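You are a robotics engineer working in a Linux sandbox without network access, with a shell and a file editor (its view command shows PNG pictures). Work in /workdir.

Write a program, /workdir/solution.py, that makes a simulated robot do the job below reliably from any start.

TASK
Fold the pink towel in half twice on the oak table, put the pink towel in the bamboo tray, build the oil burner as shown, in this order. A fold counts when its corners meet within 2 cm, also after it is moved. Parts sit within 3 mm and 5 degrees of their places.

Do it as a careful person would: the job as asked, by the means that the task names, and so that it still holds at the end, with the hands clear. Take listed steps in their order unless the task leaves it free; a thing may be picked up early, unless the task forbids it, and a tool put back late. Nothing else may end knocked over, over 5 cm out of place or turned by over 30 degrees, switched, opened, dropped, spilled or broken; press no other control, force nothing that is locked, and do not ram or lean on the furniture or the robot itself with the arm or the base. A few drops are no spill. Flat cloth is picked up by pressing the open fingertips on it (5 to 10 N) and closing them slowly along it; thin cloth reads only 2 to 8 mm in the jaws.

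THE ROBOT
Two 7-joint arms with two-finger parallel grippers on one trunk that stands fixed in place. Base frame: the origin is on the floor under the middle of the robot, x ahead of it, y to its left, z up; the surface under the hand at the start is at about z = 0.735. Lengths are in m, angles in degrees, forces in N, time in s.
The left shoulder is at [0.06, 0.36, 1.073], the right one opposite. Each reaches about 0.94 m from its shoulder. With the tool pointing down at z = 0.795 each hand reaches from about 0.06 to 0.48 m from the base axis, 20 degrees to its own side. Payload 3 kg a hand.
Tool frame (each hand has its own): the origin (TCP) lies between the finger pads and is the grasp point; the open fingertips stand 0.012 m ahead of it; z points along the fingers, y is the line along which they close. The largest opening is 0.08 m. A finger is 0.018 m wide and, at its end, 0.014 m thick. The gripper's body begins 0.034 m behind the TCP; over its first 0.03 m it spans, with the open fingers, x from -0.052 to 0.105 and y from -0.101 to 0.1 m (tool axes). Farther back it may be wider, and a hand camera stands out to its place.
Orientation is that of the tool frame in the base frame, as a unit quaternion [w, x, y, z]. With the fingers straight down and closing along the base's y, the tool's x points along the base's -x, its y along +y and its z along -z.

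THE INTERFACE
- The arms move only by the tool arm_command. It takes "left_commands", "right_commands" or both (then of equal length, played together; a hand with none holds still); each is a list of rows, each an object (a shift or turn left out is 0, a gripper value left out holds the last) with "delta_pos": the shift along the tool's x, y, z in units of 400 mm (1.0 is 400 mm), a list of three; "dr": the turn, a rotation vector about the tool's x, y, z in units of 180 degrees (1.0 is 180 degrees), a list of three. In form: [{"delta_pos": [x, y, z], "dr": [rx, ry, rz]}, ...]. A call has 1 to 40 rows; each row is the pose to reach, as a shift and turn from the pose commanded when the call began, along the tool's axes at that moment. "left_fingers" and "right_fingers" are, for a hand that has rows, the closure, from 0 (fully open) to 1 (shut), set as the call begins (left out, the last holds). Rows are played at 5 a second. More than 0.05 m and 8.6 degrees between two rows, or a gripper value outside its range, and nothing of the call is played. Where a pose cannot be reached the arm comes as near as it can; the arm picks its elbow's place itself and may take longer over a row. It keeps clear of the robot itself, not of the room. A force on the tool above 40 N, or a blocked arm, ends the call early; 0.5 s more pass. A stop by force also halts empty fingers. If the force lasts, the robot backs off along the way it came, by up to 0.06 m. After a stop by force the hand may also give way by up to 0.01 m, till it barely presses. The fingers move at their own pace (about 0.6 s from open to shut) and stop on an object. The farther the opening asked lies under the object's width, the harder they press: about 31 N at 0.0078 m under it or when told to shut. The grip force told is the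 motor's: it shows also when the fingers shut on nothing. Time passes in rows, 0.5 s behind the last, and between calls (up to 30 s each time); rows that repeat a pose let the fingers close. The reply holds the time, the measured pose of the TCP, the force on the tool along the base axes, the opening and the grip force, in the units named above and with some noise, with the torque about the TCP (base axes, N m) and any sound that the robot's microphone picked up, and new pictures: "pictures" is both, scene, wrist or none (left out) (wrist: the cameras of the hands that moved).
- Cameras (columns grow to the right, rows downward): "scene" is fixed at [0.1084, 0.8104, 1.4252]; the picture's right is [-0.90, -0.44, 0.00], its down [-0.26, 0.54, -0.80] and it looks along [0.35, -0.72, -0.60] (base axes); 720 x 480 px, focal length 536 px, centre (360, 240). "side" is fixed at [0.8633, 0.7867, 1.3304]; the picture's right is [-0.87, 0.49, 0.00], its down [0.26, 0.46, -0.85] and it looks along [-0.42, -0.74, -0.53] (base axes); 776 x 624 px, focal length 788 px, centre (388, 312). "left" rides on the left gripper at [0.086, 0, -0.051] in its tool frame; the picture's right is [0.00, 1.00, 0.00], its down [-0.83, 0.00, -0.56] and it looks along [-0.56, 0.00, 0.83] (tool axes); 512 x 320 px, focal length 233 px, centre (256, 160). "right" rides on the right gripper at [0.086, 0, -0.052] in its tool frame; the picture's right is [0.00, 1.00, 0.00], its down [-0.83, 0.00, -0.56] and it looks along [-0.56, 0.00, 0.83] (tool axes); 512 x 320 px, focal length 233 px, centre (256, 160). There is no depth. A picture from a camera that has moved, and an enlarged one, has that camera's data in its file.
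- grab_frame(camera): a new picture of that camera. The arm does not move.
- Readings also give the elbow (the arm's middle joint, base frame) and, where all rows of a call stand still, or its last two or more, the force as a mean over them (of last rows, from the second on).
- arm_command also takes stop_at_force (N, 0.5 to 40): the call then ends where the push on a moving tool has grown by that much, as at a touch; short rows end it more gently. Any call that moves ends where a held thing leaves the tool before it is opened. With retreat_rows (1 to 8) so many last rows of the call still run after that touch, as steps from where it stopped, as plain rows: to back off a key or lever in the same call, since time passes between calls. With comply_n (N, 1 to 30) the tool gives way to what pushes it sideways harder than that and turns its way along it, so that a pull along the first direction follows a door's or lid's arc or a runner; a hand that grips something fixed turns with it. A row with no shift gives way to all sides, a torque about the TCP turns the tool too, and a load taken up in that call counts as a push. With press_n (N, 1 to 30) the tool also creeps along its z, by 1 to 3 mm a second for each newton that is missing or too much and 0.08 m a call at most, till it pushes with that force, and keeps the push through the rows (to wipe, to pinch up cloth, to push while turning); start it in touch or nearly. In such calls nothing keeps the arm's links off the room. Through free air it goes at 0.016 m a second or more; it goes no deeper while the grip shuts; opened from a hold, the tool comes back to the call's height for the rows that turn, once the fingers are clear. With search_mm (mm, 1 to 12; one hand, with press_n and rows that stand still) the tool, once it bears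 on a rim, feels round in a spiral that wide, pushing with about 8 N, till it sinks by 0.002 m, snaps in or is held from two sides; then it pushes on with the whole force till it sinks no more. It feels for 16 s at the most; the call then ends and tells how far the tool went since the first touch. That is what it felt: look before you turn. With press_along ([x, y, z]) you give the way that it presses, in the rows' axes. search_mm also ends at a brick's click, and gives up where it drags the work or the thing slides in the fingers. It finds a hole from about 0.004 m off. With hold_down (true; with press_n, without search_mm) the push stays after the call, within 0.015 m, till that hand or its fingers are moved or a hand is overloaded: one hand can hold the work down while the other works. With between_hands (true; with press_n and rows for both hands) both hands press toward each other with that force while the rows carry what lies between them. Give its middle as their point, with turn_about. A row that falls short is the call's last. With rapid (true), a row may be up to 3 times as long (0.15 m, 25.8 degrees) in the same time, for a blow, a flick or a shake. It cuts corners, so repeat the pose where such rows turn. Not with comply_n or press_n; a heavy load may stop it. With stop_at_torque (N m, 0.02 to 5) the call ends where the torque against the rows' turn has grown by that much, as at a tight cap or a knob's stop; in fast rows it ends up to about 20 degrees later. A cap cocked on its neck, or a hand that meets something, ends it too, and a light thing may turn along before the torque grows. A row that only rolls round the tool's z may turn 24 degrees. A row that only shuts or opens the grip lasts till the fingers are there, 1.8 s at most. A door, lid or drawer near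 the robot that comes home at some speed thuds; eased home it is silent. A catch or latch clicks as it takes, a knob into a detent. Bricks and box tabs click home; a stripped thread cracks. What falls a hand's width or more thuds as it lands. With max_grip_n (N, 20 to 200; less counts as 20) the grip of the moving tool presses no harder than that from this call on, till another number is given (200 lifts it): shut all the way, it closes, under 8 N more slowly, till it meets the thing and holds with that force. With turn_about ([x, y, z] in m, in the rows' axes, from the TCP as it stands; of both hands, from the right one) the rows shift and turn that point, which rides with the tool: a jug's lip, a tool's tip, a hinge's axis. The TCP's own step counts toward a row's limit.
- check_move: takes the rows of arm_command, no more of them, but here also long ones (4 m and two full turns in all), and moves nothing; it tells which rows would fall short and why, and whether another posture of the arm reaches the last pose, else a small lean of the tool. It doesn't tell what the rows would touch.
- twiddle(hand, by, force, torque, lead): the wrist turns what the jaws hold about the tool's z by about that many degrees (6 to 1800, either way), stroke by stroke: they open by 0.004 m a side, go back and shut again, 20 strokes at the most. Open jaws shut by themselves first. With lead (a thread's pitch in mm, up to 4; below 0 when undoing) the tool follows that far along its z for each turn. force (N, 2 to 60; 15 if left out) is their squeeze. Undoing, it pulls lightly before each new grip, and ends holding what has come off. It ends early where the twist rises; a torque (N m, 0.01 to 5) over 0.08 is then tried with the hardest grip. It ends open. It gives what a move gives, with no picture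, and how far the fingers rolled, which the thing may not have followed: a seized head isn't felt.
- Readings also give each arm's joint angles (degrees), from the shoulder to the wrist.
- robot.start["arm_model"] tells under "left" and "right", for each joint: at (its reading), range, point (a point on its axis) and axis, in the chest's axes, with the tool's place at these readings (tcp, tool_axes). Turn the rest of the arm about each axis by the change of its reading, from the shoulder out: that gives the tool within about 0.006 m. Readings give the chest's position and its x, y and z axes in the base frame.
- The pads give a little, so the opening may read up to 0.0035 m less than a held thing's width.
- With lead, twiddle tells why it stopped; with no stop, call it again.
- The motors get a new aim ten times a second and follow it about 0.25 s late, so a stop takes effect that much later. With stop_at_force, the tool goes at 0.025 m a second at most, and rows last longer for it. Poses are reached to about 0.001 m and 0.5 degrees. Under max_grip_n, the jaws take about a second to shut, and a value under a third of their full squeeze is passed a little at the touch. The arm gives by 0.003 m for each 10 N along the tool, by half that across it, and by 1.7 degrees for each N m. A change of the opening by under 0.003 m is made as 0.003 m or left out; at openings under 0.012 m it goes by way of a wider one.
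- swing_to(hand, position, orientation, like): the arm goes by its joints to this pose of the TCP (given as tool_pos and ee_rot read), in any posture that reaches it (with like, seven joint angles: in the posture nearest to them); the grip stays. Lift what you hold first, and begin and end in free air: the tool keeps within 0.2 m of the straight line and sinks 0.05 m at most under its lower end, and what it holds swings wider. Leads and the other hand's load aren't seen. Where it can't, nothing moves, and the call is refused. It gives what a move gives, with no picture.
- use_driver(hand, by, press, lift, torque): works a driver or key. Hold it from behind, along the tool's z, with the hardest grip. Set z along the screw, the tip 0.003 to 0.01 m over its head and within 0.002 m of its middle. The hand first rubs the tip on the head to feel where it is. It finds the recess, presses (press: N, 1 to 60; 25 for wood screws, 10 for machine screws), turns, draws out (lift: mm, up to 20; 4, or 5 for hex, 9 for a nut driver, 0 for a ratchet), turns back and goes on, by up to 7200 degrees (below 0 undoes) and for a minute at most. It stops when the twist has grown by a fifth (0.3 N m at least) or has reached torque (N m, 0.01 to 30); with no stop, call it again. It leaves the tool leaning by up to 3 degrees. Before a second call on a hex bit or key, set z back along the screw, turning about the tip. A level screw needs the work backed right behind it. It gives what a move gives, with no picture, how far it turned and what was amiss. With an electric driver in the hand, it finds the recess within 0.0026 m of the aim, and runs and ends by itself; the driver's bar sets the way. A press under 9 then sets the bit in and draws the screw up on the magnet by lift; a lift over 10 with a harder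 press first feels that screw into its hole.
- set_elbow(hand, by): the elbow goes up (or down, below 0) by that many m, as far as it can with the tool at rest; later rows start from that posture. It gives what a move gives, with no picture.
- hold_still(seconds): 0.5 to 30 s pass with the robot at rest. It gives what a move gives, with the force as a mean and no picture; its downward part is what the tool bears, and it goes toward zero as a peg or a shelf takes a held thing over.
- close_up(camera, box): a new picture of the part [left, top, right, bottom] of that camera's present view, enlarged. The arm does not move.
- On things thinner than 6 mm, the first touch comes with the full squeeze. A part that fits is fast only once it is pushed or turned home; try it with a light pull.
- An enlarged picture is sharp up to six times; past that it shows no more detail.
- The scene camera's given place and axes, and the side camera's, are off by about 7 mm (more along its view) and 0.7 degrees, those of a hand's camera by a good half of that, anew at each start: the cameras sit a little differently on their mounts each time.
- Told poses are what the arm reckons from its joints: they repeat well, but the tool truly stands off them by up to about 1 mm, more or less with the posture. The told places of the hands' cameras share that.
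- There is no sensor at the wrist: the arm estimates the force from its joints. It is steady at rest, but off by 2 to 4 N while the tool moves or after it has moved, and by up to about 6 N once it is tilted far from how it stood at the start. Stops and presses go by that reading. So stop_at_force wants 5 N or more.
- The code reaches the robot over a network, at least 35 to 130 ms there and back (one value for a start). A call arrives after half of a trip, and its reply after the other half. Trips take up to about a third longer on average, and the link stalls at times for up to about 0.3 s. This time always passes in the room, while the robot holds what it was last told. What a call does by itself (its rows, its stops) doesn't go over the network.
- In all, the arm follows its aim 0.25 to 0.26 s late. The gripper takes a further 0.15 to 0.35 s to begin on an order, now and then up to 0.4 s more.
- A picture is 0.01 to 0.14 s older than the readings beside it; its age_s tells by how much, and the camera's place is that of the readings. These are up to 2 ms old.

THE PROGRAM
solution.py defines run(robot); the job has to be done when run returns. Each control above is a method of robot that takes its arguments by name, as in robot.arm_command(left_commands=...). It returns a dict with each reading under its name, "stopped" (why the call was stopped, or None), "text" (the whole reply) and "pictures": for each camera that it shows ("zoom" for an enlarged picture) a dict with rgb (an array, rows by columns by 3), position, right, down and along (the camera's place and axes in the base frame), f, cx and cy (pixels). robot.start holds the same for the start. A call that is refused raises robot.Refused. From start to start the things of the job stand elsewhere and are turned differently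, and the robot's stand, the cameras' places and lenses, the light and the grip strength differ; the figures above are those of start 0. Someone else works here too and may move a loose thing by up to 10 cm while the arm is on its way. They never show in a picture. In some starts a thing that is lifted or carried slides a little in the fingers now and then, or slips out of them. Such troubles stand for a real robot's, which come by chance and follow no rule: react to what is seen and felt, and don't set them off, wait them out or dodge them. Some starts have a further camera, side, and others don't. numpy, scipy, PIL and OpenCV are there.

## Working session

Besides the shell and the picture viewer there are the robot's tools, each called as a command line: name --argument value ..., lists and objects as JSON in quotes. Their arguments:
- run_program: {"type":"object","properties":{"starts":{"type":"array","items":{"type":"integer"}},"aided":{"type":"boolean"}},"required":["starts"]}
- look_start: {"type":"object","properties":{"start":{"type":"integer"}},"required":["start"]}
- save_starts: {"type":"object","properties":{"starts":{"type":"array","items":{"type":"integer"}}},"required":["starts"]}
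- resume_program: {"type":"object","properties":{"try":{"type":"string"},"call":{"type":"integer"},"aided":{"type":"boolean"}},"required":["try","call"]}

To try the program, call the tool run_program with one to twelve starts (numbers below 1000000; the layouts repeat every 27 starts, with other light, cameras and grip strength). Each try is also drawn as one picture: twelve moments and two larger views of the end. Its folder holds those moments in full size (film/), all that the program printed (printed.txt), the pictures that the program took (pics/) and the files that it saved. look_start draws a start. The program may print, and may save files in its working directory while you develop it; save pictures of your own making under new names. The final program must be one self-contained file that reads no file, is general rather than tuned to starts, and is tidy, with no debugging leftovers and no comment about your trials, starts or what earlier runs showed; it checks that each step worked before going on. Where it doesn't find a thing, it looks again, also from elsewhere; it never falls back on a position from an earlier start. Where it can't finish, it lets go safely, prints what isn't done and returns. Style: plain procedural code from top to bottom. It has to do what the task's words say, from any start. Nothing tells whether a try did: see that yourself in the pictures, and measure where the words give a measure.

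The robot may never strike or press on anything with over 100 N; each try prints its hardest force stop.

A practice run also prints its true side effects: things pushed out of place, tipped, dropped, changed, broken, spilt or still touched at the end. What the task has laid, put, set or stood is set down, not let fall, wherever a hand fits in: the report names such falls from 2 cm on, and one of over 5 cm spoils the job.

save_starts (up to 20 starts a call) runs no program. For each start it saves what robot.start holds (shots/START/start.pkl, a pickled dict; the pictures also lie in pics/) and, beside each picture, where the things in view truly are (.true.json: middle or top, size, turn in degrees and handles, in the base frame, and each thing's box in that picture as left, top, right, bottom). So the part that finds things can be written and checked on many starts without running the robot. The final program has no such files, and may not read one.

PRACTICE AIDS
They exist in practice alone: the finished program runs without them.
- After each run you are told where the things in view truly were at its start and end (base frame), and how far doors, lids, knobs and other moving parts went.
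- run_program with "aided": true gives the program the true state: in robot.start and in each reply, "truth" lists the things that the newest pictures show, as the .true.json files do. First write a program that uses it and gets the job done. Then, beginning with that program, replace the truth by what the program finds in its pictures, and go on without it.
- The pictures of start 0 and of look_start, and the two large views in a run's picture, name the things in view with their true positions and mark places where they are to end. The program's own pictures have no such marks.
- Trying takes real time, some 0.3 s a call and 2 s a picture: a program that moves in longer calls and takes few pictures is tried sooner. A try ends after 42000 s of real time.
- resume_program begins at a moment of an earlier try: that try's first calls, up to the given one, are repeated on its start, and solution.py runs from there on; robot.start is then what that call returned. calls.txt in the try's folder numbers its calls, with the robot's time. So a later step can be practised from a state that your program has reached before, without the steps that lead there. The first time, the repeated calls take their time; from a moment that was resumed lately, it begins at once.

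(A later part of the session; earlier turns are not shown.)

run_program --starts '[206,205,208,0,1,2,3,4,5,6,7,8]' --aided true

```text
start 206: the program ran to its end; ended at 408 s after 160 calls; force stops 0; side effects: none; picture: runs/084_start206/film.png
truly, at the start (base frame, m): pink towel middle [0.54, -0.087, 0.754], its own corners [[0.5, -0.027, 0.738], [0.451, -0.173, 0.738], [0.673, -0.125, 0.739], [0.537, 0.053, 0.739]], 34% lying open; oak table top [0.685, -0.09, 0.735], turned -90.0 degrees; bamboo tray top [0.545, -0.435, 0.74], turned -90.0 degrees; burner base middle [0.613, 0.245, 0.746], turned -90.0 degrees; unlit tealight middle [0.519, 0.124, 0.743], turned -59.0 degrees; burner chimney middle [0.448, 0.308, 0.773], turned 38.0 degrees; oil dish middle [0.456, 0.449, 0.745], turned -140.0 degrees; geranium oil bottle middle [0.506, 0.231, 0.769], turned -164.0 degrees; geranium oil bottle middle [0.4, 0.044, 0.765], turned 172.0 degrees; burner parts tray middle [0.535, 0.255, 0.739], turned -90.0 degrees; oil burner leaflet middle [0.853, -0.162, 0.868], turned -98.0 degrees; bamboo tray middle [0.545, -0.435, 0.745], turned -90.0 degrees
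truly, at the end (base frame, m): pink towel middle [0.54, -0.087, 0.754], its own corners [[0.5, -0.027, 0.738], [0.451, -0.173, 0.738], [0.673, -0.125, 0.739], [0.537, 0.053, 0.739]], 34% lying open; oak table top [0.685, -0.09, 0.735], turned -90.0 degrees; bamboo tray top [0.545, -0.435, 0.74], turned -90.0 degrees; burner base middle [0.613, 0.245, 0.746], turned -90.0 degrees; unlit tealight middle [0.519, 0.124, 0.743], turned -59.0 degrees; burner chimney middle [0.448, 0.308, 0.773], turned 38.0 degrees; oil dish middle [0.456, 0.449, 0.745], turned -140.0 degrees; geranium oil bottle middle [0.506, 0.231, 0.769], turned -164.0 degrees; geranium oil bottle middle [0.744, 0.146, 0.765], turned 101.0 degrees; bamboo tray middle [0.545, -0.435, 0.745], turned -90.0 degrees; face scrub tube middle [0.614, -0.862, 1.125], turned -179.0 degrees; burner parts tray middle [0.535, 0.255, 0.739], turned -90.0 degrees; day cream jar middle [0.399, -0.873, 1.077], turned -179.0 degrees; face scrub tube middle [0.697, -0.86, 1.125], turned -179.0 degrees

start 205: the program ran to its end; ended at 373 s after 168 calls; force stops 0; side effects: none; picture: runs/084_start205/film.png
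truly, at the start (base frame, m): pink towel middle [0.591, -0.156, 0.753], its own corners [[0.556, -0.091, 0.738], [0.495, -0.235, 0.738], [0.723, -0.214, 0.739], [0.623, -0.021, 0.74]], 33% lying open; oak table top [0.685, -0.09, 0.735], turned -90.0 degrees; bamboo tray top [0.545, -0.435, 0.74], turned -90.0 degrees; burner base middle [0.714, 0.289, 0.746], turned -115.0 degrees; unlit tealight middle [0.564, 0.285, 0.747], turned 138.0 degrees; burner chimney middle [0.442, 0.022, 0.769], turned -174.0 degrees; oil dish middle [0.644, 0.341, 0.749], turned -117.0 degrees; geranium oil bottle middle [0.444, 0.391, 0.765], turned 10.0 degrees; geranium oil bottle middle [0.644, 0.432, 0.769], turned 162.0 degrees; burner parts tray middle [0.648, 0.332, 0.739], turned -115.0 degrees; bamboo tray middle [0.545, -0.435, 0.745], turned -90.0 degrees
truly, at the end (base frame, m): pink towel middle [0.591, -0.156, 0.753], its own corners [[0.556, -0.091, 0.738], [0.495, -0.235, 0.738], [0.723, -0.214, 0.739], [0.623, -0.021, 0.74]], 33% lying open; oak table top [0.685, -0.09, 0.735], turned -90.0 degrees; bamboo tray top [0.545, -0.435, 0.74], turned -90.0 degrees; burner base middle [0.714, 0.289, 0.746], turned -116.0 degrees; burner chimney middle [0.714, 0.289, 0.781], turned -164.0 degrees; oil dish middle [0.712, 0.291, 0.823], turned -10.0 degrees; geranium oil bottle middle [0.424, 0.333, 0.765], turned -132.0 degrees; geranium oil bottle middle [0.644, 0.432, 0.769], turned 162.0 degrees; bamboo tray middle [0.545, -0.435, 0.745], turned -90.0 degrees; burner parts tray middle [0.648, 0.332, 0.739], turned -115.0 degrees
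truly, parts that move: till cash drawer slides from 0 (shut) to 300 (open) mm: 0 at the start, 0 to 0 on the way, 0 at the end

start 208: the program ran to its end; ended at 75 s after 34 calls; force stops 0; side effects: none; picture: runs/084_start208/film.png
truly, at the start (base frame, m): pink towel middle [0.52, -0.092, 0.754], its own corners [[0.53, -0.027, 0.738], [0.396, -0.103, 0.738], [0.601, -0.217, 0.739], [0.639, 0.008, 0.739]], 34% lying open; oak table top [0.635, -0.04, 0.735], turned -90.0 degrees; bamboo tray top [0.495, -0.385, 0.74], turned -90.0 degrees; burner base middle [0.62, 0.311, 0.746], turned -100.0 degrees; unlit tealight middle [0.347, 0.127, 0.743], turned 78.0 degrees; burner chimney middle [0.533, 0.393, 0.773], turned -100.0 degrees; oil dish middle [0.321, 0.236, 0.745], turned -32.0 degrees; geranium oil bottle middle [0.349, 0.37, 0.765], turned -32.0 degrees; geranium oil bottle middle [0.467, 0.344, 0.769], turned 41.0 degrees; burner parts tray middle [0.545, 0.335, 0.739], turned -100.0 degrees; oil burner leaflet middle [0.824, 0.012, 0.868], turned -88.0 degrees; bamboo tray middle [0.495, -0.385, 0.745], turned -90.0 degrees
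truly, at the end (base frame, m): pink towel middle [0.52, -0.092, 0.754], its own corners [[0.53, -0.027, 0.738], [0.396, -0.103, 0.738], [0.601, -0.217, 0.739], [0.639, 0.008, 0.739]], 34% lying open; oak table top [0.635, -0.04, 0.735], turned -90.0 degrees; bamboo tray top [0.495, -0.385, 0.74], turned -90.0 degrees; burner base middle [0.62, 0.311, 0.746], turned -100.0 degrees; unlit tealight middle [0.347, 0.127, 0.743], turned 78.0 degrees; burner chimney middle [0.533, 0.393, 0.773], turned -100.0 degrees; oil dish middle [0.321, 0.236, 0.745], turned -32.0 degrees; geranium oil bottle middle [0.349, 0.37, 0.765], turned -32.0 degrees; geranium oil bottle middle [0.495, 0.321, 0.752], turned 51.0 degrees; face scrub tube middle [0.564, -0.812, 1.125], turned -179.0 degrees; bamboo tray middle [0.495, -0.385, 0.745], turned -90.0 degrees; face scrub tube middle [0.647, -0.81, 1.125], turned -179.0 degrees; burner parts tray middle [0.545, 0.335, 0.739], turned -100.0 degrees; face scrub tube middle [0.726, -0.81, 1.125], turned 179.0 degrees

start 0: the program ran to its end; ended at 468 s after 237 calls; force stops 0; side effects: none; picture: runs/084_start0/film.png
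truly, at the start (base frame, m): pink towel middle [0.484, -0.147, 0.753], its own corners [[0.47, -0.075, 0.738], [0.367, -0.191, 0.738], [0.59, -0.236, 0.739], [0.556, -0.022, 0.741]], 35% lying open; oak table top [0.585, -0.09, 0.735], turned -90.0 degrees; bamboo tray top [0.445, -0.435, 0.74], turned -90.0 degrees; burner base middle [0.614, 0.238, 0.746], turned -92.0 degrees; unlit tealight middle [0.39, 0.401, 0.743], turned -6.0 degrees; burner chimney middle [0.358, -0.028, 0.769], turned 52.0 degrees; oil dish middle [0.312, 0.264, 0.745], turned 124.0 degrees; geranium oil bottle middle [0.543, 0.287, 0.769], turned 17.0 degrees; geranium oil bottle middle [0.442, 0.479, 0.765], turned 49.0 degrees; oil burner leaflet middle [0.792, -0.172, 0.868], turned -92.0 degrees; burner parts tray middle [0.536, 0.251, 0.739], turned -92.0 degrees; bamboo tray middle [0.445, -0.435, 0.745], turned -90.0 degrees; succulent middle [0.908, 0.45, 0.824], turned -90.0 degrees
truly, at the end (base frame, m): pink towel middle [0.484, -0.147, 0.753], its own corners [[0.47, -0.075, 0.738], [0.367, -0.191, 0.738], [0.59, -0.236, 0.739], [0.556, -0.022, 0.741]], 35% lying open; oak table top [0.585, -0.09, 0.735], turned -90.0 degrees; bamboo tray top [0.445, -0.435, 0.74], turned -90.0 degrees; burner base middle [0.614, 0.238, 0.746], turned -92.0 degrees; unlit tealight middle [0.613, 0.238, 0.755], turned 33.0 degrees; burner chimney middle [0.614, 0.239, 0.781], turned 52.0 degrees; oil dish middle [0.614, 0.24, 0.818], turned 154.0 degrees; geranium oil bottle middle [0.549, 0.313, 0.751], turned -94.0 degrees; geranium oil bottle middle [0.724, 0.434, 0.765], turned 11.0 degrees; bamboo tray middle [0.445, -0.435, 0.745], turned -90.0 degrees; face scrub tube middle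 [0.597, -0.86, 1.125], turned -179.0 degrees; burner parts tray middle [0.536, 0.251, 0.739], turned -92.0 degrees; face scrub tube middle [0.676, -0.86, 1.125], turned 179.0 degrees
truly, parts that move: till cash drawer slides from 0 (shut) to 300 (open) mm: 0 at the start, 0 to 0 on the way, 0 at the end

start 1: the program ran to its end; ended at 522 s after 266 calls; force stops 0; side effects: none; picture: runs/084_start1/film.png
truly, at the start (base frame, m): pink towel middle [0.536, 0.004, 0.754], its own corners [[0.547, 0.069, 0.738], [0.411, -0.007, 0.738], [0.619, -0.118, 0.739], [0.653, 0.107, 0.739]], 34% lying open; oak table top [0.585, 0.01, 0.735], turned -90.0 degrees; bamboo tray top [0.445, -0.335, 0.74], turned -90.0 degrees; burner base middle [0.513, 0.345, 0.746], turned -90.0 degrees; unlit tealight middle [0.645, 0.399, 0.743], turned 32.0 degrees; burner chimney middle [0.366, 0.42, 0.773], turned 127.0 degrees; oil dish middle [0.405, 0.155, 0.745], turned 31.0 degrees; geranium oil bottle middle [0.413, 0.292, 0.769], turned 34.0 degrees; geranium oil bottle middle [0.333, 0.206, 0.765], turned -178.0 degrees; burner parts tray middle [0.435, 0.355, 0.739], turned -90.0 degrees; oil burner leaflet middle [0.785, 0.061, 0.868], turned -81.0 degrees; bamboo tray middle [0.445, -0.335, 0.745], turned -90.0 degrees
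truly, at the end (base frame, m): pink towel middle [0.536, 0.004, 0.754], its own corners [[0.547, 0.069, 0.738], [0.411, -0.007, 0.738], [0.619, -0.118, 0.739], [0.653, 0.107, 0.739]], 34% lying open; oak table top [0.585, 0.01, 0.735], turned -90.0 degrees; bamboo tray top [0.445, -0.335, 0.74], turned -90.0 degrees; burner base middle [0.513, 0.345, 0.746], turned -90.0 degrees; burner chimney middle [0.514, 0.346, 0.781], turned 127.0 degrees; oil dish middle [0.514, 0.346, 0.818], turned -41.0 degrees; geranium oil bottle middle [0.513, 0.286, 0.777], turned -167.0 degrees; geranium oil bottle middle [0.514, 0.405, 0.777], turned 5.0 degrees; burner parts tray middle [0.435, 0.355, 0.739], turned -90.0 degrees; bamboo tray middle [0.445, -0.335, 0.745], turned -90.0 degrees; rose toner bottle middle [0.534, -0.766, 0.832], turned 142.0 degrees; rose toner bottle middle [0.458, -0.763, 0.832], turned 167.0 degrees; rose toner bottle middle [0.606, -0.767, 0.832], turned 168.0 degrees; rose toner bottle middle [0.679, -0.763, 0.832], turned -171.0 degrees
truly, parts that move: till cash key slides from 0 (shut) to 2 (open) mm: -0 at the start, -0 to -0 on the way, -0 at the end

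start 2: the program ran to its end; ended at 82 s after 34 calls; force stops 0; side effects: none; picture: runs/084_start2/film.png
truly, at the start (base frame, m): pink towel middle [0.55, -0.074, 0.754], its own corners [[0.551, -0.006, 0.738], [0.428, -0.101, 0.738], [0.634, -0.185, 0.74], [0.641, 0.035, 0.741]], 34% lying open; oak table top [0.685, -0.09, 0.735], turned -90.0 degrees; bamboo tray top [0.545, -0.435, 0.74], turned -90.0 degrees; burner base middle [0.613, 0.245, 0.746], turned -90.0 degrees; unlit tealight middle [0.49, 0.094, 0.743], turned -142.0 degrees; burner chimney middle [0.748, 0.223, 0.769], turned -14.0 degrees; oil dish middle [0.482, 0.295, 0.749], turned 95.0 degrees; geranium oil bottle middle [0.432, 0.41, 0.765], turned -139.0 degrees; geranium oil bottle middle [0.462, 0.034, 0.765], turned 160.0 degrees; burner parts tray middle [0.535, 0.255, 0.739], turned -90.0 degrees; bamboo tray middle [0.545, -0.435, 0.745], turned -90.0 degrees; oil burner leaflet middle [0.824, -0.043, 0.868], turned -93.0 degrees
truly, at the end (base frame, m): pink towel middle [0.55, -0.074, 0.754], its own corners [[0.551, -0.006, 0.738], [0.428, -0.101, 0.738], [0.634, -0.185, 0.74], [0.641, 0.035, 0.741]], 34% lying open; oak table top [0.685, -0.09, 0.735], turned -90.0 degrees; bamboo tray top [0.545, -0.435, 0.74], turned -90.0 degrees; burner base middle [0.613, 0.245, 0.746], turned -90.0 degrees; unlit tealight middle [0.492, 0.096, 0.743], turned -144.0 degrees; burner chimney middle [0.748, 0.223, 0.769], turned -14.0 degrees; oil dish middle [0.482, 0.295, 0.749], turned 95.0 degrees; geranium oil bottle middle [0.432, 0.41, 0.765], turned -139.0 degrees; geranium oil bottle middle [0.433, 0.055, 0.748], turned 48.0 degrees; bamboo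 tray middle [0.545, -0.435, 0.745], turned -90.0 degrees; burner parts tray middle [0.535, 0.255, 0.739], turned -90.0 degrees

start 3: the program ran to its end; ended at 463 s after 226 calls; force stops 0; side effects: none; picture: runs/084_start3/film.png
truly, at the start (base frame, m): pink towel middle [0.664, -0.053, 0.754], its own corners [[0.632, 0.008, 0.738], [0.572, -0.136, 0.738], [0.796, -0.106, 0.739], [0.701, 0.097, 0.739]], 34% lying open; oak table top [0.785, -0.04, 0.735], turned -90.0 degrees; bamboo tray top [0.645, -0.385, 0.74], turned -90.0 degrees; burner base middle [0.774, 0.249, 0.746], turned -126.0 degrees; unlit tealight middle [0.62, 0.436, 0.743], turned 129.0 degrees; burner chimney middle [0.631, 0.248, 0.773], turned -55.0 degrees; oil dish middle [0.561, 0.133, 0.746], turned 68.0 degrees; geranium oil bottle middle [0.709, 0.485, 0.765], turned -51.0 degrees; geranium oil bottle middle [0.524, 0.521, 0.765], turned -18.0 degrees; burner parts tray middle [0.708, 0.247, 0.739], turned -99.0 degrees; bamboo tray middle [0.645, -0.385, 0.745], turned -90.0 degrees; till cash key middle [0.359, 0.687, 1.074], slid to -0.0 (shut 0.0, open 0.002)
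truly, at the end (base frame, m): pink towel middle [0.664, -0.053, 0.754], its own corners [[0.632, 0.008, 0.738], [0.572, -0.136, 0.738], [0.796, -0.106, 0.739], [0.701, 0.097, 0.739]], 34% lying open; oak table top [0.785, -0.04, 0.735], turned -90.0 degrees; bamboo tray top [0.645, -0.385, 0.74], turned -90.0 degrees; burner base middle [0.774, 0.249, 0.746], turned -125.0 degrees; unlit tealight middle [0.774, 0.249, 0.755], turned 156.0 degrees; burner chimney middle [0.774, 0.249, 0.781], turned -54.0 degrees; oil dish middle [0.774, 0.249, 0.818], turned 116.0 degrees; geranium oil bottle middle [0.808, 0.298, 0.777], turned -166.0 degrees; geranium oil bottle middle [0.739, 0.2, 0.777], turned -128.0 degrees; till cash key middle [0.359, 0.687, 1.074], slid to -0.0 (shut 0.0, open 0.002); bamboo tray middle [0.645, -0.385, 0.745], turned -90.0 degrees; till cash drawer middle [0.24, 0.735, 0.956], slid to 0.0 (shut 0.0, open 0.3)
truly, parts that move: till cash key slides from 0 (shut) to 2 (open) mm: -0 at the start, -0 to -0 on the way, -0 at the end; till cash drawer slides from 0 (shut) to 300 (open) mm: 0 at the start, 0 to 0 on the way, 0 at the end

start 4: the program ran to its end; ended at 365 s after 172 calls; force stops 0; side effects: none; picture: runs/084_start4/film.png
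truly, at the start (base frame, m): pink towel middle [0.657, -0.123, 0.755], its own corners [[0.631, -0.052, 0.738], [0.549, -0.187, 0.738], [0.779, -0.203, 0.738], [0.672, -0.001, 0.738]], 33% lying open; oak table top [0.785, -0.09, 0.735], turned -90.0 degrees; bamboo tray top [0.645, -0.435, 0.74], turned -90.0 degrees; burner base middle [0.746, 0.174, 0.746], turned -109.0 degrees; unlit tealight middle [0.474, 0.316, 0.743], turned 81.0 degrees; burner chimney middle [0.673, 0.268, 0.773], turned -109.0 degrees; oil dish middle [0.705, 0.341, 0.746], turned 90.0 degrees; geranium oil bottle middle [0.476, 0.393, 0.765], turned 169.0 degrees; geranium oil bottle middle [0.472, 0.01, 0.765], turned 13.0 degrees; bamboo tray middle [0.645, -0.435, 0.745], turned -90.0 degrees; burner parts tray middle [0.676, 0.209, 0.739], turned -109.0 degrees; oil burner leaflet middle [0.984, -0.098, 0.868], turned -86.0 degrees
truly, at the end (base frame, m): pink towel middle [0.657, -0.123, 0.755], its own corners [[0.631, -0.052, 0.738], [0.549, -0.187, 0.738], [0.779, -0.203, 0.738], [0.672, -0.001, 0.738]], 33% lying open; oak table top [0.785, -0.09, 0.735], turned -90.0 degrees; bamboo tray top [0.645, -0.435, 0.74], turned -90.0 degrees; burner base middle [0.746, 0.175, 0.746], turned -109.0 degrees; unlit tealight middle [0.746, 0.175, 0.755], turned 142.0 degrees; burner chimney middle [0.746, 0.176, 0.781], turned -109.0 degrees; oil dish middle [0.746, 0.176, 0.818], turned 29.0 degrees; geranium oil bottle middle [0.821, 0.452, 0.748], turned -90.0 degrees; geranium oil bottle middle [0.625, 0.39, 0.765], turned 13.0 degrees; bamboo tray middle [0.645, -0.435, 0.745], turned -90.0 degrees; day cream jar middle [0.499, -0.872, 1.077], turned -179.0 degrees; day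 cream jar middle [0.407, -0.874, 1.077], turned -61.0 degrees; face scrub tube middle [0.714, -0.862, 1.125], turned -179.0 degrees
truly, parts that move: till cash drawer slides from 0 (shut) to 300 (open) mm: 0 at the start, 0 to 0 on the way, 0 at the end

start 5: the program ran to its end; ended at 351 s after 162 calls; force stops 0; side effects: none; picture: runs/084_start5/film.png
truly, at the start (base frame, m): pink towel middle [0.576, -0.082, 0.755], its own corners [[0.574, -0.012, 0.738], [0.458, -0.119, 0.738], [0.675, -0.184, 0.74], [0.64, 0.035, 0.738]], 32% lying open; oak table top [0.685, -0.09, 0.735], turned -90.0 degrees; bamboo tray top [0.545, -0.435, 0.74], turned -90.0 degrees; burner base middle [0.663, 0.135, 0.746], turned -102.0 degrees; unlit tealight middle [0.378, 0.168, 0.743], turned -67.0 degrees; burner chimney middle [0.425, 0.45, 0.769], turned -5.0 degrees; oil dish middle [0.643, 0.396, 0.745], turned 69.0 degrees; geranium oil bottle middle [0.588, 0.144, 0.769], turned 2.0 degrees; geranium oil bottle middle [0.46, 0.334, 0.765], turned -103.0 degrees; burner parts tray middle [0.589, 0.161, 0.739], turned -102.0 degrees; bamboo tray middle [0.545, -0.435, 0.745], turned -90.0 degrees; oil burner leaflet middle [0.888, 0.007, 0.868], turned -91.0 degrees
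truly, at the end (base frame, m): pink towel middle [0.576, -0.082, 0.755], its own corners [[0.574, -0.012, 0.738], [0.458, -0.119, 0.738], [0.675, -0.184, 0.74], [0.64, 0.035, 0.738]], 32% lying open; oak table top [0.685, -0.09, 0.735], turned -90.0 degrees; bamboo tray top [0.545, -0.435, 0.74], turned -90.0 degrees; burner base middle [0.663, 0.135, 0.746], turned -102.0 degrees; unlit tealight middle [0.663, 0.136, 0.755], turned -67.0 degrees; burner chimney middle [0.662, 0.135, 0.781], turned 15.0 degrees; oil dish middle [0.663, 0.135, 0.818], turned 93.0 degrees; geranium oil bottle middle [0.546, 0.312, 0.765], turned 94.0 degrees; geranium oil bottle middle [0.495, 0.318, 0.748], turned -114.0 degrees; till cash key middle [0.259, 0.637, 1.074], slid to -0.0 (shut 0.0, open 0.002); till void key middle [0.259, 0.706, 1.096], slid to -0.0 (shut 0.0, open 0.002); bamboo tray middle [0.545, -0.435, 0.745], turned -90.0 degrees; face scrub tube middle [0.614, -0.862, 1.125], turned -179.0 degrees; face scrub tube middle [0.697, -0.86, 1.125], turned -179.0 degrees
truly, parts that move: till cash key slides from 0 (shut) to 2 (open) mm: -0 at the start, -0 to -0 on the way, -0 at the end; till void key slides from 0 (shut) to 2 (open) mm: -0 at the start, -0 to -0 on the way, -0 at the end; till cash drawer slides from 0 (shut) to 300 (open) mm: 0 at the start, 0 to 0 on the way, 0 at the end

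start 6: the program ran to its end; ended at 533 s after 249 calls; force stops 0; side effects: none; picture: runs/084_start6/film.png
truly, at the start (base frame, m): pink towel middle [0.595, -0.125, 0.754], its own corners [[0.572, -0.054, 0.738], [0.486, -0.184, 0.738], [0.714, -0.206, 0.738], [0.634, 0.004, 0.738]], 33% lying open; oak table top [0.685, -0.09, 0.735], turned -90.0 degrees; bamboo tray top [0.545, -0.435, 0.74], turned -90.0 degrees; burner base middle [0.668, 0.208, 0.746], turned -69.0 degrees; unlit tealight middle [0.445, 0.474, 0.743], turned -9.0 degrees; burner chimney middle [0.559, 0.435, 0.769], turned 165.0 degrees; oil dish middle [0.372, 0.291, 0.745], turned -23.0 degrees; geranium oil bottle middle [0.581, 0.1, 0.769], turned 156.0 degrees; geranium oil bottle middle [0.388, 0.117, 0.765], turned 4.0 degrees; burner parts tray middle [0.591, 0.189, 0.739], turned -69.0 degrees; bamboo tray middle [0.545, -0.435, 0.745], turned -90.0 degrees; oil burner leaflet middle [0.893, -0.097, 0.868], turned -97.0 degrees
truly, at the end (base frame, m): pink towel middle [0.595, -0.125, 0.754], its own corners [[0.572, -0.054, 0.738], [0.486, -0.184, 0.738], [0.714, -0.206, 0.738], [0.634, 0.004, 0.738]], 33% lying open; oak table top [0.685, -0.09, 0.735], turned -90.0 degrees; bamboo tray top [0.545, -0.435, 0.74], turned -90.0 degrees; burner base middle [0.668, 0.208, 0.746], turned -69.0 degrees; unlit tealight middle [0.668, 0.208, 0.755], turned 40.0 degrees; burner chimney middle [0.668, 0.209, 0.781], turned 165.0 degrees; oil dish middle [0.668, 0.208, 0.818], turned 47.0 degrees; geranium oil bottle middle [0.647, 0.264, 0.777], turned -71.0 degrees; geranium oil bottle middle [0.69, 0.153, 0.777], turned -74.0 degrees; bamboo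 tray middle [0.545, -0.435, 0.745], turned -90.0 degrees; face scrub tube middle [0.614, -0.862, 1.125], turned -179.0 degrees; day cream jar middle [0.399, -0.872, 1.077], turned -179.0 degrees; face scrub tube middle [0.697, -0.86, 1.125], turned -179.0 degrees
truly, parts that move: till cash drawer slides from 0 (shut) to 300 (open) mm: 0 at the start, 0 to 0 on the way, 0 at the end

start 7: the program ran to its end; ended at 235 s after 130 calls; force stops 0; side effects: none; picture: runs/084_start7/film.png
truly, at the start (base frame, m): pink towel middle [0.561, -0.03, 0.755], its own corners [[0.569, 0.04, 0.738], [0.432, -0.037, 0.738], [0.628, -0.151, 0.741], [0.672, 0.077, 0.739]], 34% lying open; oak table top [0.585, 0.01, 0.735], turned -90.0 degrees; bamboo tray top [0.445, -0.335, 0.74], turned -90.0 degrees; burner base middle [0.513, 0.345, 0.746], turned -90.0 degrees; unlit tealight middle [0.448, 0.543, 0.743], turned -36.0 degrees; burner chimney middle [0.33, 0.068, 0.769], turned -31.0 degrees; oil dish middle [0.329, 0.402, 0.749], turned -25.0 degrees; geranium oil bottle middle [0.341, 0.538, 0.765], turned -137.0 degrees; geranium oil bottle middle [0.261, 0.362, 0.765], turned -3.0 degrees; burner parts tray middle [0.435, 0.355, 0.739], turned -90.0 degrees; bamboo tray middle [0.445, -0.335, 0.745], turned -90.0 degrees; oil burner leaflet middle [0.778, 0.142, 0.868], turned -87.0 degrees
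truly, at the end (base frame, m): pink towel middle [0.561, -0.03, 0.755], its own corners [[0.569, 0.04, 0.738], [0.432, -0.037, 0.738], [0.628, -0.151, 0.741], [0.672, 0.077, 0.739]], 34% lying open; oak table top [0.585, 0.01, 0.735], turned -90.0 degrees; bamboo tray top [0.445, -0.335, 0.74], turned -90.0 degrees; burner base middle [0.513, 0.345, 0.746], turned -90.0 degrees; unlit tealight middle [0.512, 0.345, 0.755], turned -16.0 degrees; burner chimney middle [0.513, 0.344, 0.781], turned -51.0 degrees; oil dish middle [0.512, 0.344, 0.818], turned -25.0 degrees; geranium oil bottle middle [0.513, 0.405, 0.777], turned -98.0 degrees; geranium oil bottle middle [0.513, 0.285, 0.777], turned -44.0 degrees; face scrub tube middle [0.514, -0.762, 1.125], turned -179.0 degrees; face scrub tube middle [0.597, -0.76, 1.125], turned -179.0 degrees; face scrub tube middle [0.676, -0.76, 1.125], turned 179.0 degrees; face scrub tube middle [0.512, -0.821, 1.125], turned -178.0 degrees; face scrub tube middle [0.596, -0.822, 1.125], turned 178.0 degrees; face scrub tube middle [0.426, -0.823, 1.125], turned 178.0 degrees; day cream jar middle [0.299, -0.772, 1.077], turned -179.0 degrees

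start 8: the program ran to its end; ended at 650 s after 299 calls; force stops 0; side effects: none; picture: runs/084_start8/film.png
truly, at the start (base frame, m): pink towel middle [0.531, -0.011, 0.754], its own corners [[0.498, 0.057, 0.738], [0.431, -0.084, 0.738], [0.66, -0.074, 0.739], [0.541, 0.123, 0.738]], 33% lying open; oak table top [0.635, -0.04, 0.735], turned -90.0 degrees; bamboo tray top [0.495, -0.385, 0.74], turned -90.0 degrees; burner base middle [0.563, 0.295, 0.746], turned -90.0 degrees; unlit tealight middle [0.483, 0.228, 0.747], turned -147.0 degrees; burner chimney middle [0.391, 0.335, 0.773], turned -169.0 degrees; oil dish middle [0.396, 0.109, 0.745], turned 22.0 degrees; geranium oil bottle middle [0.681, 0.257, 0.765], turned 138.0 degrees; geranium oil bottle middle [0.33, 0.258, 0.765], turned 41.0 degrees; burner parts tray middle [0.485, 0.305, 0.739], turned -90.0 degrees; oil burner leaflet middle [0.848, -0.075, 0.868], turned -93.0 degrees; bamboo tray middle [0.495, -0.385, 0.745], turned -90.0 degrees
truly, at the end (base frame, m): pink towel middle [0.531, -0.011, 0.754], its own corners [[0.498, 0.057, 0.738], [0.431, -0.084, 0.738], [0.66, -0.074, 0.739], [0.541, 0.123, 0.738]], 33% lying open; oak table top [0.635, -0.04, 0.735], turned -90.0 degrees; bamboo tray top [0.495, -0.385, 0.74], turned -90.0 degrees; burner base middle [0.556, 0.294, 0.746], turned -91.0 degrees; unlit tealight middle [0.556, 0.294, 0.755], turned -137.0 degrees; burner chimney middle [0.556, 0.295, 0.781], turned -167.0 degrees; oil dish middle [0.556, 0.295, 0.818], turned 92.0 degrees; geranium oil bottle middle [0.554, 0.234, 0.777], turned 127.0 degrees; geranium oil bottle middle [0.558, 0.354, 0.777], turned 19.0 degrees; face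 scrub tube middle [0.564, -0.812, 1.125], turned -179.0 degrees; bamboo tray middle [0.495, -0.385, 0.745], turned -90.0 degrees; face scrub tube middle [0.647, -0.81, 1.125], turned -179.0 degrees; burner parts tray middle [0.477, 0.307, 0.739], turned -91.0 degrees; day cream jar middle [0.349, -0.822, 1.077], turned -179.0 degrees; face scrub tube middle [0.726, -0.81, 1.125], turned 179.0 degrees; face scrub tube middle [0.562, -0.871, 1.125], turned -178.0 degrees
```

```bash
cd /workdir && for s in 206 205 208 0 2; do echo "=== $s"; cat runs/084_start$s/printed.txt | cut -c1-220 | head -70; done; ls runs/084_start206
```

```text
=== 206
=== 205
=== 208
=== 0
=== 2
calls.txt
film
film.png
log.txt
pics
pics.pkl
printed.txt
solution.py
```

```bash
cd /workdir && cat src/a_head.py src/b_motion.py
```

```text
"""Fold a towel twice, lay it in the bamboo tray, then build the oil burner."""
import cv2
import numpy as np
from scipy import ndimage, optimize, spatial
from scipy.spatial.transform import Rotation

HANDS = ('left', 'right')
SIDE = {'left': 1, 'right': -1}
OTHER = {'left': 'right', 'right': 'left'}
TABLE = 0.735
UP = np.array([0.0, 0.0, 1.0])
ORIGIN = np.zeros(3)
CAMERA = np.array([0.086, 0.0, -0.0515])
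CELL = 0.002
TEAL = (-1.3, 2, 0)

# The towel's sides, and how far from its corners it is pinched.
LONG, SHORT, INSET = 0.394, 0.292, 0.02

# The time (s) after which the towel is not taken up anew.
PATIENCE = 2900

# Radius and height of each part, the radius where it is gripped, how far under its top the grasp point lies,
# and the mix of red, green and blue in which it is brighter than its surroundings.
PARTS = {
    'tealight': dict(radius=0.019, height=0.016, held=0.019, depth=-0.002, colour=(0, 0, 1)),
    'chimney': dict(radius=0.029, height=0.068, held=0.029, depth=0.010, colour=TEAL),
    'dish': dict(radius=0.029, height=0.021, held=0.029, depth=0.002, colour=(0, 0, 1)),
    'bottle': dict(radius=0.0125, height=0.061, held=0.010, depth=0.004),
}

ORDER = ('tealight', 'chimney', 'dish', 'bottle', 'bottle')

state = {}
world = {}


class Trouble(Exception):
    """A step that cannot be finished."""


# ---------------------------------------------------------------- geometry

def unit(v):
    v = np.asarray(v, float)
    return v / np.linalg.norm(v)


def at(p, z):
    return np.array([p[0], p[1], z], float)


def heading(degrees):
    return np.array([np.cos(np.radians(degrees)), np.sin(np.radians(degrees)), 0.0])


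def bearing(v):
    return np.degrees(np.arctan2(v[1], v[0]))


def apart(a, b):
    return float(np.hypot(a[0] - b[0], a[1] - b[1]))


def down(yaw=0.0, pitch=0.0):
    """Fingers down. At yaw 0 the camera is on the robot's side; at pitch 34 it looks straight down."""
    return Rotation.from_euler('ZY', [yaw, 180 + pitch], degrees=True).as_matrix()


def leaned(R, toward, degrees):
    """The orientation R with the top of the hand leaned toward a level direction."""
    return Rotation.from_rotvec(np.cross(UP, unit(at(toward, 0))) * np.radians(degrees)).as_matrix() @ R


def yaw_of(hand, R):
    """The hand's yaw, counted within the range of its wrist."""
    middle = -60 * SIDE[hand]
    return middle + (bearing(R[:, 1]) - 90 - middle + 180) % 360 - 180


def ring(centre, radius, count=16):
    angles = np.linspace(0, 2 * np.pi, count, endpoint=False)
    return np.asarray(centre, float) + radius * np.stack([np.cos(angles), np.sin(angles), 0 * angles], 1)


def outline(corners, count=20):
    return np.concatenate([np.linspace(a, b, count, endpoint=False)
                           for a, b in zip(corners, np.roll(corners, -1, 0))])


def rectangle(centre, yaw, length, width):
    u, v = heading(yaw) * length / 2, heading(yaw + 90) * width / 2
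    return np.asarray(centre, float) + np.array([u + v, -u + v, -u - v, u - v])


def inside(points, centre, yaw, length, width):
    """How far points lie inside a rectangle; below 0 outside it."""
    offset = np.asarray(points)[..., :2] - centre[:2]
    return np.minimum(length / 2 - np.abs(offset @ heading(yaw)[:2]), width / 2 - np.abs(offset @ heading(yaw + 90)[:2]))


# ---------------------------------------------------------------- moving

def call(name, **arguments):
    reply = getattr(state['robot'], name)(**arguments)
    if 'left_tool_pos' in reply:
        state['now'] = reply
    return reply


def pose(hand):
    w, x, y, z = state['now'][hand + '_ee_rot']
    return np.array(state['now'][hand + '_tool_pos']), Rotation.from_quat([x, y, z, w]).as_matrix()


def gap(hand):
    return state['now'][hand + '_finger_gap']


def miss(goals):
    """How far the hands are from their goals, in units of 4 mm and 2 degrees."""
    return max(max(np.linalg.norm(p - pose(hand)[0]) / 0.004, np.degrees(Rotation.from_matrix(R.T @ pose(hand)[1]).magnitude()) / 2)
               for hand, (p, R) in goals.items())


def send(paths, openings, options):
    """One arm command. True if nothing stopped it."""
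    arguments = dict(options)
    for hand, path in paths.items():
        p0, R0 = pose(hand)
        arguments[hand + '_commands'] = [{'delta_pos': (R0.T @ (p - p0) / 0.4).tolist(),
                                          'dr': (Rotation.from_matrix(R0.T @ R).as_rotvec() / np.pi).tolist()} for p, R in path]
        if openings and hand in openings:
            arguments[hand + '_fingers'] = float(np.clip(1 - openings[hand] / 0.08, 0, 1))
    reply = call('arm_command', **arguments)
    log_reply(reply, options)  # DEV
    return not reply['stopped']


def play(paths, openings=None, **options):
    """Play a list of poses for each hand. True if nothing stopped them and the last one was reached."""
    for first in range(0, len(next(iter(paths.values()))), 40):
        ends = {hand: path[:first + 40][-1] for hand, path in paths.items()}
        if not send({hand: path[first:first + 40] for hand, path in paths.items()}, openings, options):
            return False
        if 'press_n' not in options and miss(ends) > 1:
            note_miss(ends)  # DEV
            # Rows count from the commanded pose, which lies off the measured one while the hand presses on something.
            if miss(ends) > 4 or not send({hand: [end] for hand, end in ends.items()}, None, {}) or miss(ends) > 1:
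                return False
    return True


def between(hand, a, b, share):
    """The pose part way from a to b; the wrist turns the way that its range allows."""
    yaws = [yaw_of(hand, R) for R in (a[1], b[1])]
    tilts = [Rotation.from_matrix(down(yaw).T @ R).as_rotvec() for yaw, R in zip(yaws, (a[1], b[1]))]
    tilt = Rotation.from_rotvec(tilts[0] + (tilts[1] - tilts[0]) * share).as_matrix()
    return a[0] + (b[0] - a[0]) * share, down(yaws[0] + (yaws[1] - yaws[0]) * share) @ tilt


def move(*stops, step=0.045, rest=0, openings=None, **options):
    """Go along straight lines through stops, each a dict of hand: (position, orientation)."""
    last = {hand: pose(hand) for hand in stops[0]}
    paths = {hand: [] for hand in last}
    for stop in stops:
        count = 1
        for hand, (p, R) in stop.items():
            half = between(hand, last[hand], (p, R), 0.5)[1]
            turn = sum(np.degrees(Rotation.from_matrix(half.T @ end).magnitude()) for end in (last[hand][1], R))
            count = max(count, int(np.ceil(max(np.linalg.norm(p - last[hand][0]) / step, turn / 7.8))))
        for hand in stop:
            paths[hand] += [between(hand, last[hand], stop[hand], (k + 1) / count) for k in range(count)]
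        last = stop
    return play({hand: path + path[-1:] * rest for hand, path in paths.items()}, openings, **options)


def stay(hands, rows=1, openings=None, **options):
    return play({hand: [pose(hand)] * rows for hand in hands}, openings, **options)


def shoulder(hand):
    return np.array([0.06, 0.36 * SIDE[hand], 1.073])


def arm_shape(hand, p, R):
    """With the elbow up: the distance from the shoulder to the wrist, and how far the wrist is bent (degrees)."""
    flange = p - 0.207 * R[:, 2] - shoulder(hand)
    out = unit(at(flange, 0))
    wrist = flange - 0.088 * unit(out - (out @ R[:, 2]) * R[:, 2])
    span = np.linalg.norm(wrist)
    dip = np.arccos(min(1, (span ** 2 + 0.0476) / (0.7856 * span))) - np.arcsin(wrist[2] / span)
    return span, 78 - np.degrees(dip + np.arcsin(out @ R[:, 2]))


def strain(hand, p, R):
    """How far a pose lies outside the arm's easy range (m); 0 within it."""
    span, bend = arm_shape(hand, p, R)
    turn = SIDE[hand] * (yaw_of(hand, R) - bearing(p - shoulder(hand)))
    return max(0, 0.245 - span, span - 0.70, (-12 - bend) / 1000, (turn - 105) / 1000, (-195 - turn) / 1000)


def parking(hand):
    return np.array([0.52, 0.46 * SIDE[hand], 1.1]), down(-60 * SIDE[hand])


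def crossing_room(hand, goal, z, points, load):
    """The least room that the hand and the part in it have on the way to a goal at the height z.

    Turning the hand far with a nearly straight wrist winds the forearm up, and counts as a lack of room."""
    ends = [(at(p, max(p[2], z)), R) for p, R in (pose(hand), goal)]
    turn = abs(yaw_of(hand, goal[1]) - yaw_of(hand, ends[0][1]))
    room = 1.0
    for share in np.linspace(0, 1, 21)[1:-1]:
        p, R = between(hand, *ends, share)
        room = min(room, clearance(p, R, gap(hand), points), 0.015 + (arm_shape(hand, p, R)[1] - min(35, turn / 2)) / 4000)
        if load:
            shape = PARTS[load['kind']]
            high = points[(points[:, 2] > p[2] - shape['height'] - 0.012) & (points[:, 2] < p[2])]
            room = min(room, np.linalg.norm((high - p)[:, :2], axis=1).min(initial=1) - shape['radius'])
    return room


def cross_over(goals, height, openings=None, rest=0, load=None):
    """Rise to this height, or higher if something is in the way, cross over and come down to the goals."""
    if 'bamboo' in world:
        points = obstacles(load)
        height = max(np.arange(height, 1.1, 0.015), default=height,
                     key=lambda z: min(0.015, *(crossing_room(hand, goals[hand], z, points, load) for hand in goals)))
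    up, over = {}, {}
    for hand, (p, R) in goals.items():
        p0, R0 = pose(hand)
        up[hand] = at(p0, max(p0[2], height)), R0
        over[hand] = at(p, max(p[2], height)), R
    stops = [stop for stop, before in ((up, {h: pose(h) for h in goals}), (over, up), (goals, over))
             if stop is over or any(np.linalg.norm(stop[h][0] - before[h][0]) > 0.001 for h in goals)]
    return move(*stops, step=0.03 if load else 0.045, openings=openings, rest=rest)


def unwind(hand):
    """Take an arm up into free air and swing it back into its usual posture."""
    for _ in range(15):
        p, R = pose(hand)
        if p[2] > 0.93:
            break
        out = unit(at(p - shoulder(hand), 0))
        if state['now'][hand + '_joint angles'][5] < -20 and p[2] > 0.8:
            R = leaned(R, -out, 7)
        away = 0.025 * heading(90 * SIDE[hand]) * (apart(p, pose(OTHER[hand])[0]) < 0.3)
        move({hand: (p + away + 0.03 * (out if arm_shape(hand, p, R)[0] < 0.25 and p[2] > 0.77 else UP), R)})
    home = np.array([0.68, 0.28 * SIDE[hand], 1.11])
    cross_over({hand: (home, down())}, 1.05)
    note_joints('unwind', hand)  # DEV
    try:
        call('swing_to', hand=hand, position=home.tolist(), orientation=[0, 0, 1, 0], like=state['robot'].start[hand + '_joint angles'])
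    except state['robot'].Refused:
        pass
    note_joints('  to', hand)  # DEV


def raise_elbows(hands):
    """Bring elbows that have drifted sideways back up."""
    for hand in hands:
        if abs(state['now'][hand + '_joint angles'][2]) > 25:
            call('set_elbow', hand=hand, by=0.2)


def travel(goals, height=0.92, openings=None, rest=0, load=None):
    """Cross over to the goals. Empty hands that fall short are unwound and try once more."""
    raise_elbows(goals)
    if cross_over(goals, height, openings, rest, load):
        raise_elbows(goals)
        return True
    if load or state['now']['stopped']:
        return False
    for hand in goals:
        unwind(hand)
    return cross_over(goals, height, openings, rest)


def rise(hands, by):
    return move({hand: (pose(hand)[0] + UP * by, pose(hand)[1]) for hand in hands}, step=0.025)


def wound_up(hand):
    joints = state['now'][hand + '_joint angles']
    return abs(joints[2]) > 45 or abs(joints[4]) > 80


def park(*hands):
    away = [hand for hand in hands if np.linalg.norm(pose(hand)[0] - parking(hand)[0]) > 0.02]
    for hand in away:
        if wound_up(hand):
            unwind(hand)
        travel({hand: parking(hand)}, 0.95)


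# ---------------------------------------------------------------- keeping clear

def leaflet_points(margin=0.0):
    """Points on the face of the leaflet, which leans back from its foot."""
    centre, yaw = world['leaflet']
    foot = centre + np.linspace(-0.21 - margin, 0.21 + margin, 30)[:, None] * heading(yaw + 90)
    return np.concatenate([foot + rise * (UP + 0.45 * heading(yaw)) for rise in np.arange(0, 0.28 + margin, 0.015)])


def obstacles(skip=None):
    """Points on everything that a hand must not touch."""
    front, middle = world['front'], world['middle']
    heights = np.arange(0.75, 1.25, 0.03)
    points = [[(front - 0.01, y, z) for y in middle + np.arange(0.59, 0.85, 0.03) for z in heights],
              [(x, middle + 0.59, z) for x in front - np.arange(0.01, 0.3, 0.03) for z in heights],
              outline(rectangle(*world['bamboo'], 0.28, 0.226), 30)]
    for z in heights[:12]:
        points += [ring((0.06, y, z), 0.09) for y in (0.36, -0.36)]
    points += [leaflet_points(), world.get('heap', np.empty((0, 3)))]
    if 'tray' in world:
        points.append(outline(rectangle(*world['tray'], 0.268, 0.218), 30))
    if 'base' in world:
        points.append(base_outline(*world['base']))
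    for part in world.get('parts', []):
        if part is not skip:
            shape = PARTS[part['kind']]
            points += [ring(part['foot'] + UP * shape['height'] * share, shape['radius']) for share in (0.4, 0.7, 1)]
    return np.concatenate(points)


def clearance(p, R, opening, points):
    """The least distance from the hand at this pose to the points and to the table."""
    inner = opening / 2
    boxes = np.array([
        [(-0.009, inner, -0.012), (0.009, inner + 0.014, 0.012)],
        [(-0.011, inner, -0.04), (0.011, inner + 0.026, -0.012)],
        [(-0.052, 0, -0.11), (0.035, 0.101, -0.034)],
        [(0.0, 0, -0.11), (0.11, 0.025, -0.034)],
        [(-0.08, 0, -0.3), (0.08, 0.08, -0.11)]])
    local = (points - p) @ R
    local = local[np.abs(local).max(1) < 0.33]
    local[:, 1] = np.abs(local[:, 1])
    outside = np.maximum(np.maximum(boxes[:, :1] - local, local - boxes[:, 1:]), 0)
    lowest = min(p[2] + R[2] @ (x, y, -0.034) for x, y in ((-0.052, 0.1), (-0.052, -0.1), (0.11, 0.025), (0.11, -0.025)))
    return min(np.linalg.norm(outside, axis=2).min(initial=1.0), lowest - TABLE)


def base_outline(centre, yaw, count=12):
    """Points round the top edge of the burner's base."""
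    u, v = heading(yaw), heading(yaw + 90)
    angles = np.linspace(-np.pi / 2, np.pi / 2, count)[:, None]
    half = np.concatenate([0.045 * u + 0.04 * (np.cos(angles) * u + np.sin(angles) * v),
                           np.linspace(0.04, -0.04, count // 2)[:, None] * u + 0.04 * v])
    return centre + np.concatenate([half, -half])
```

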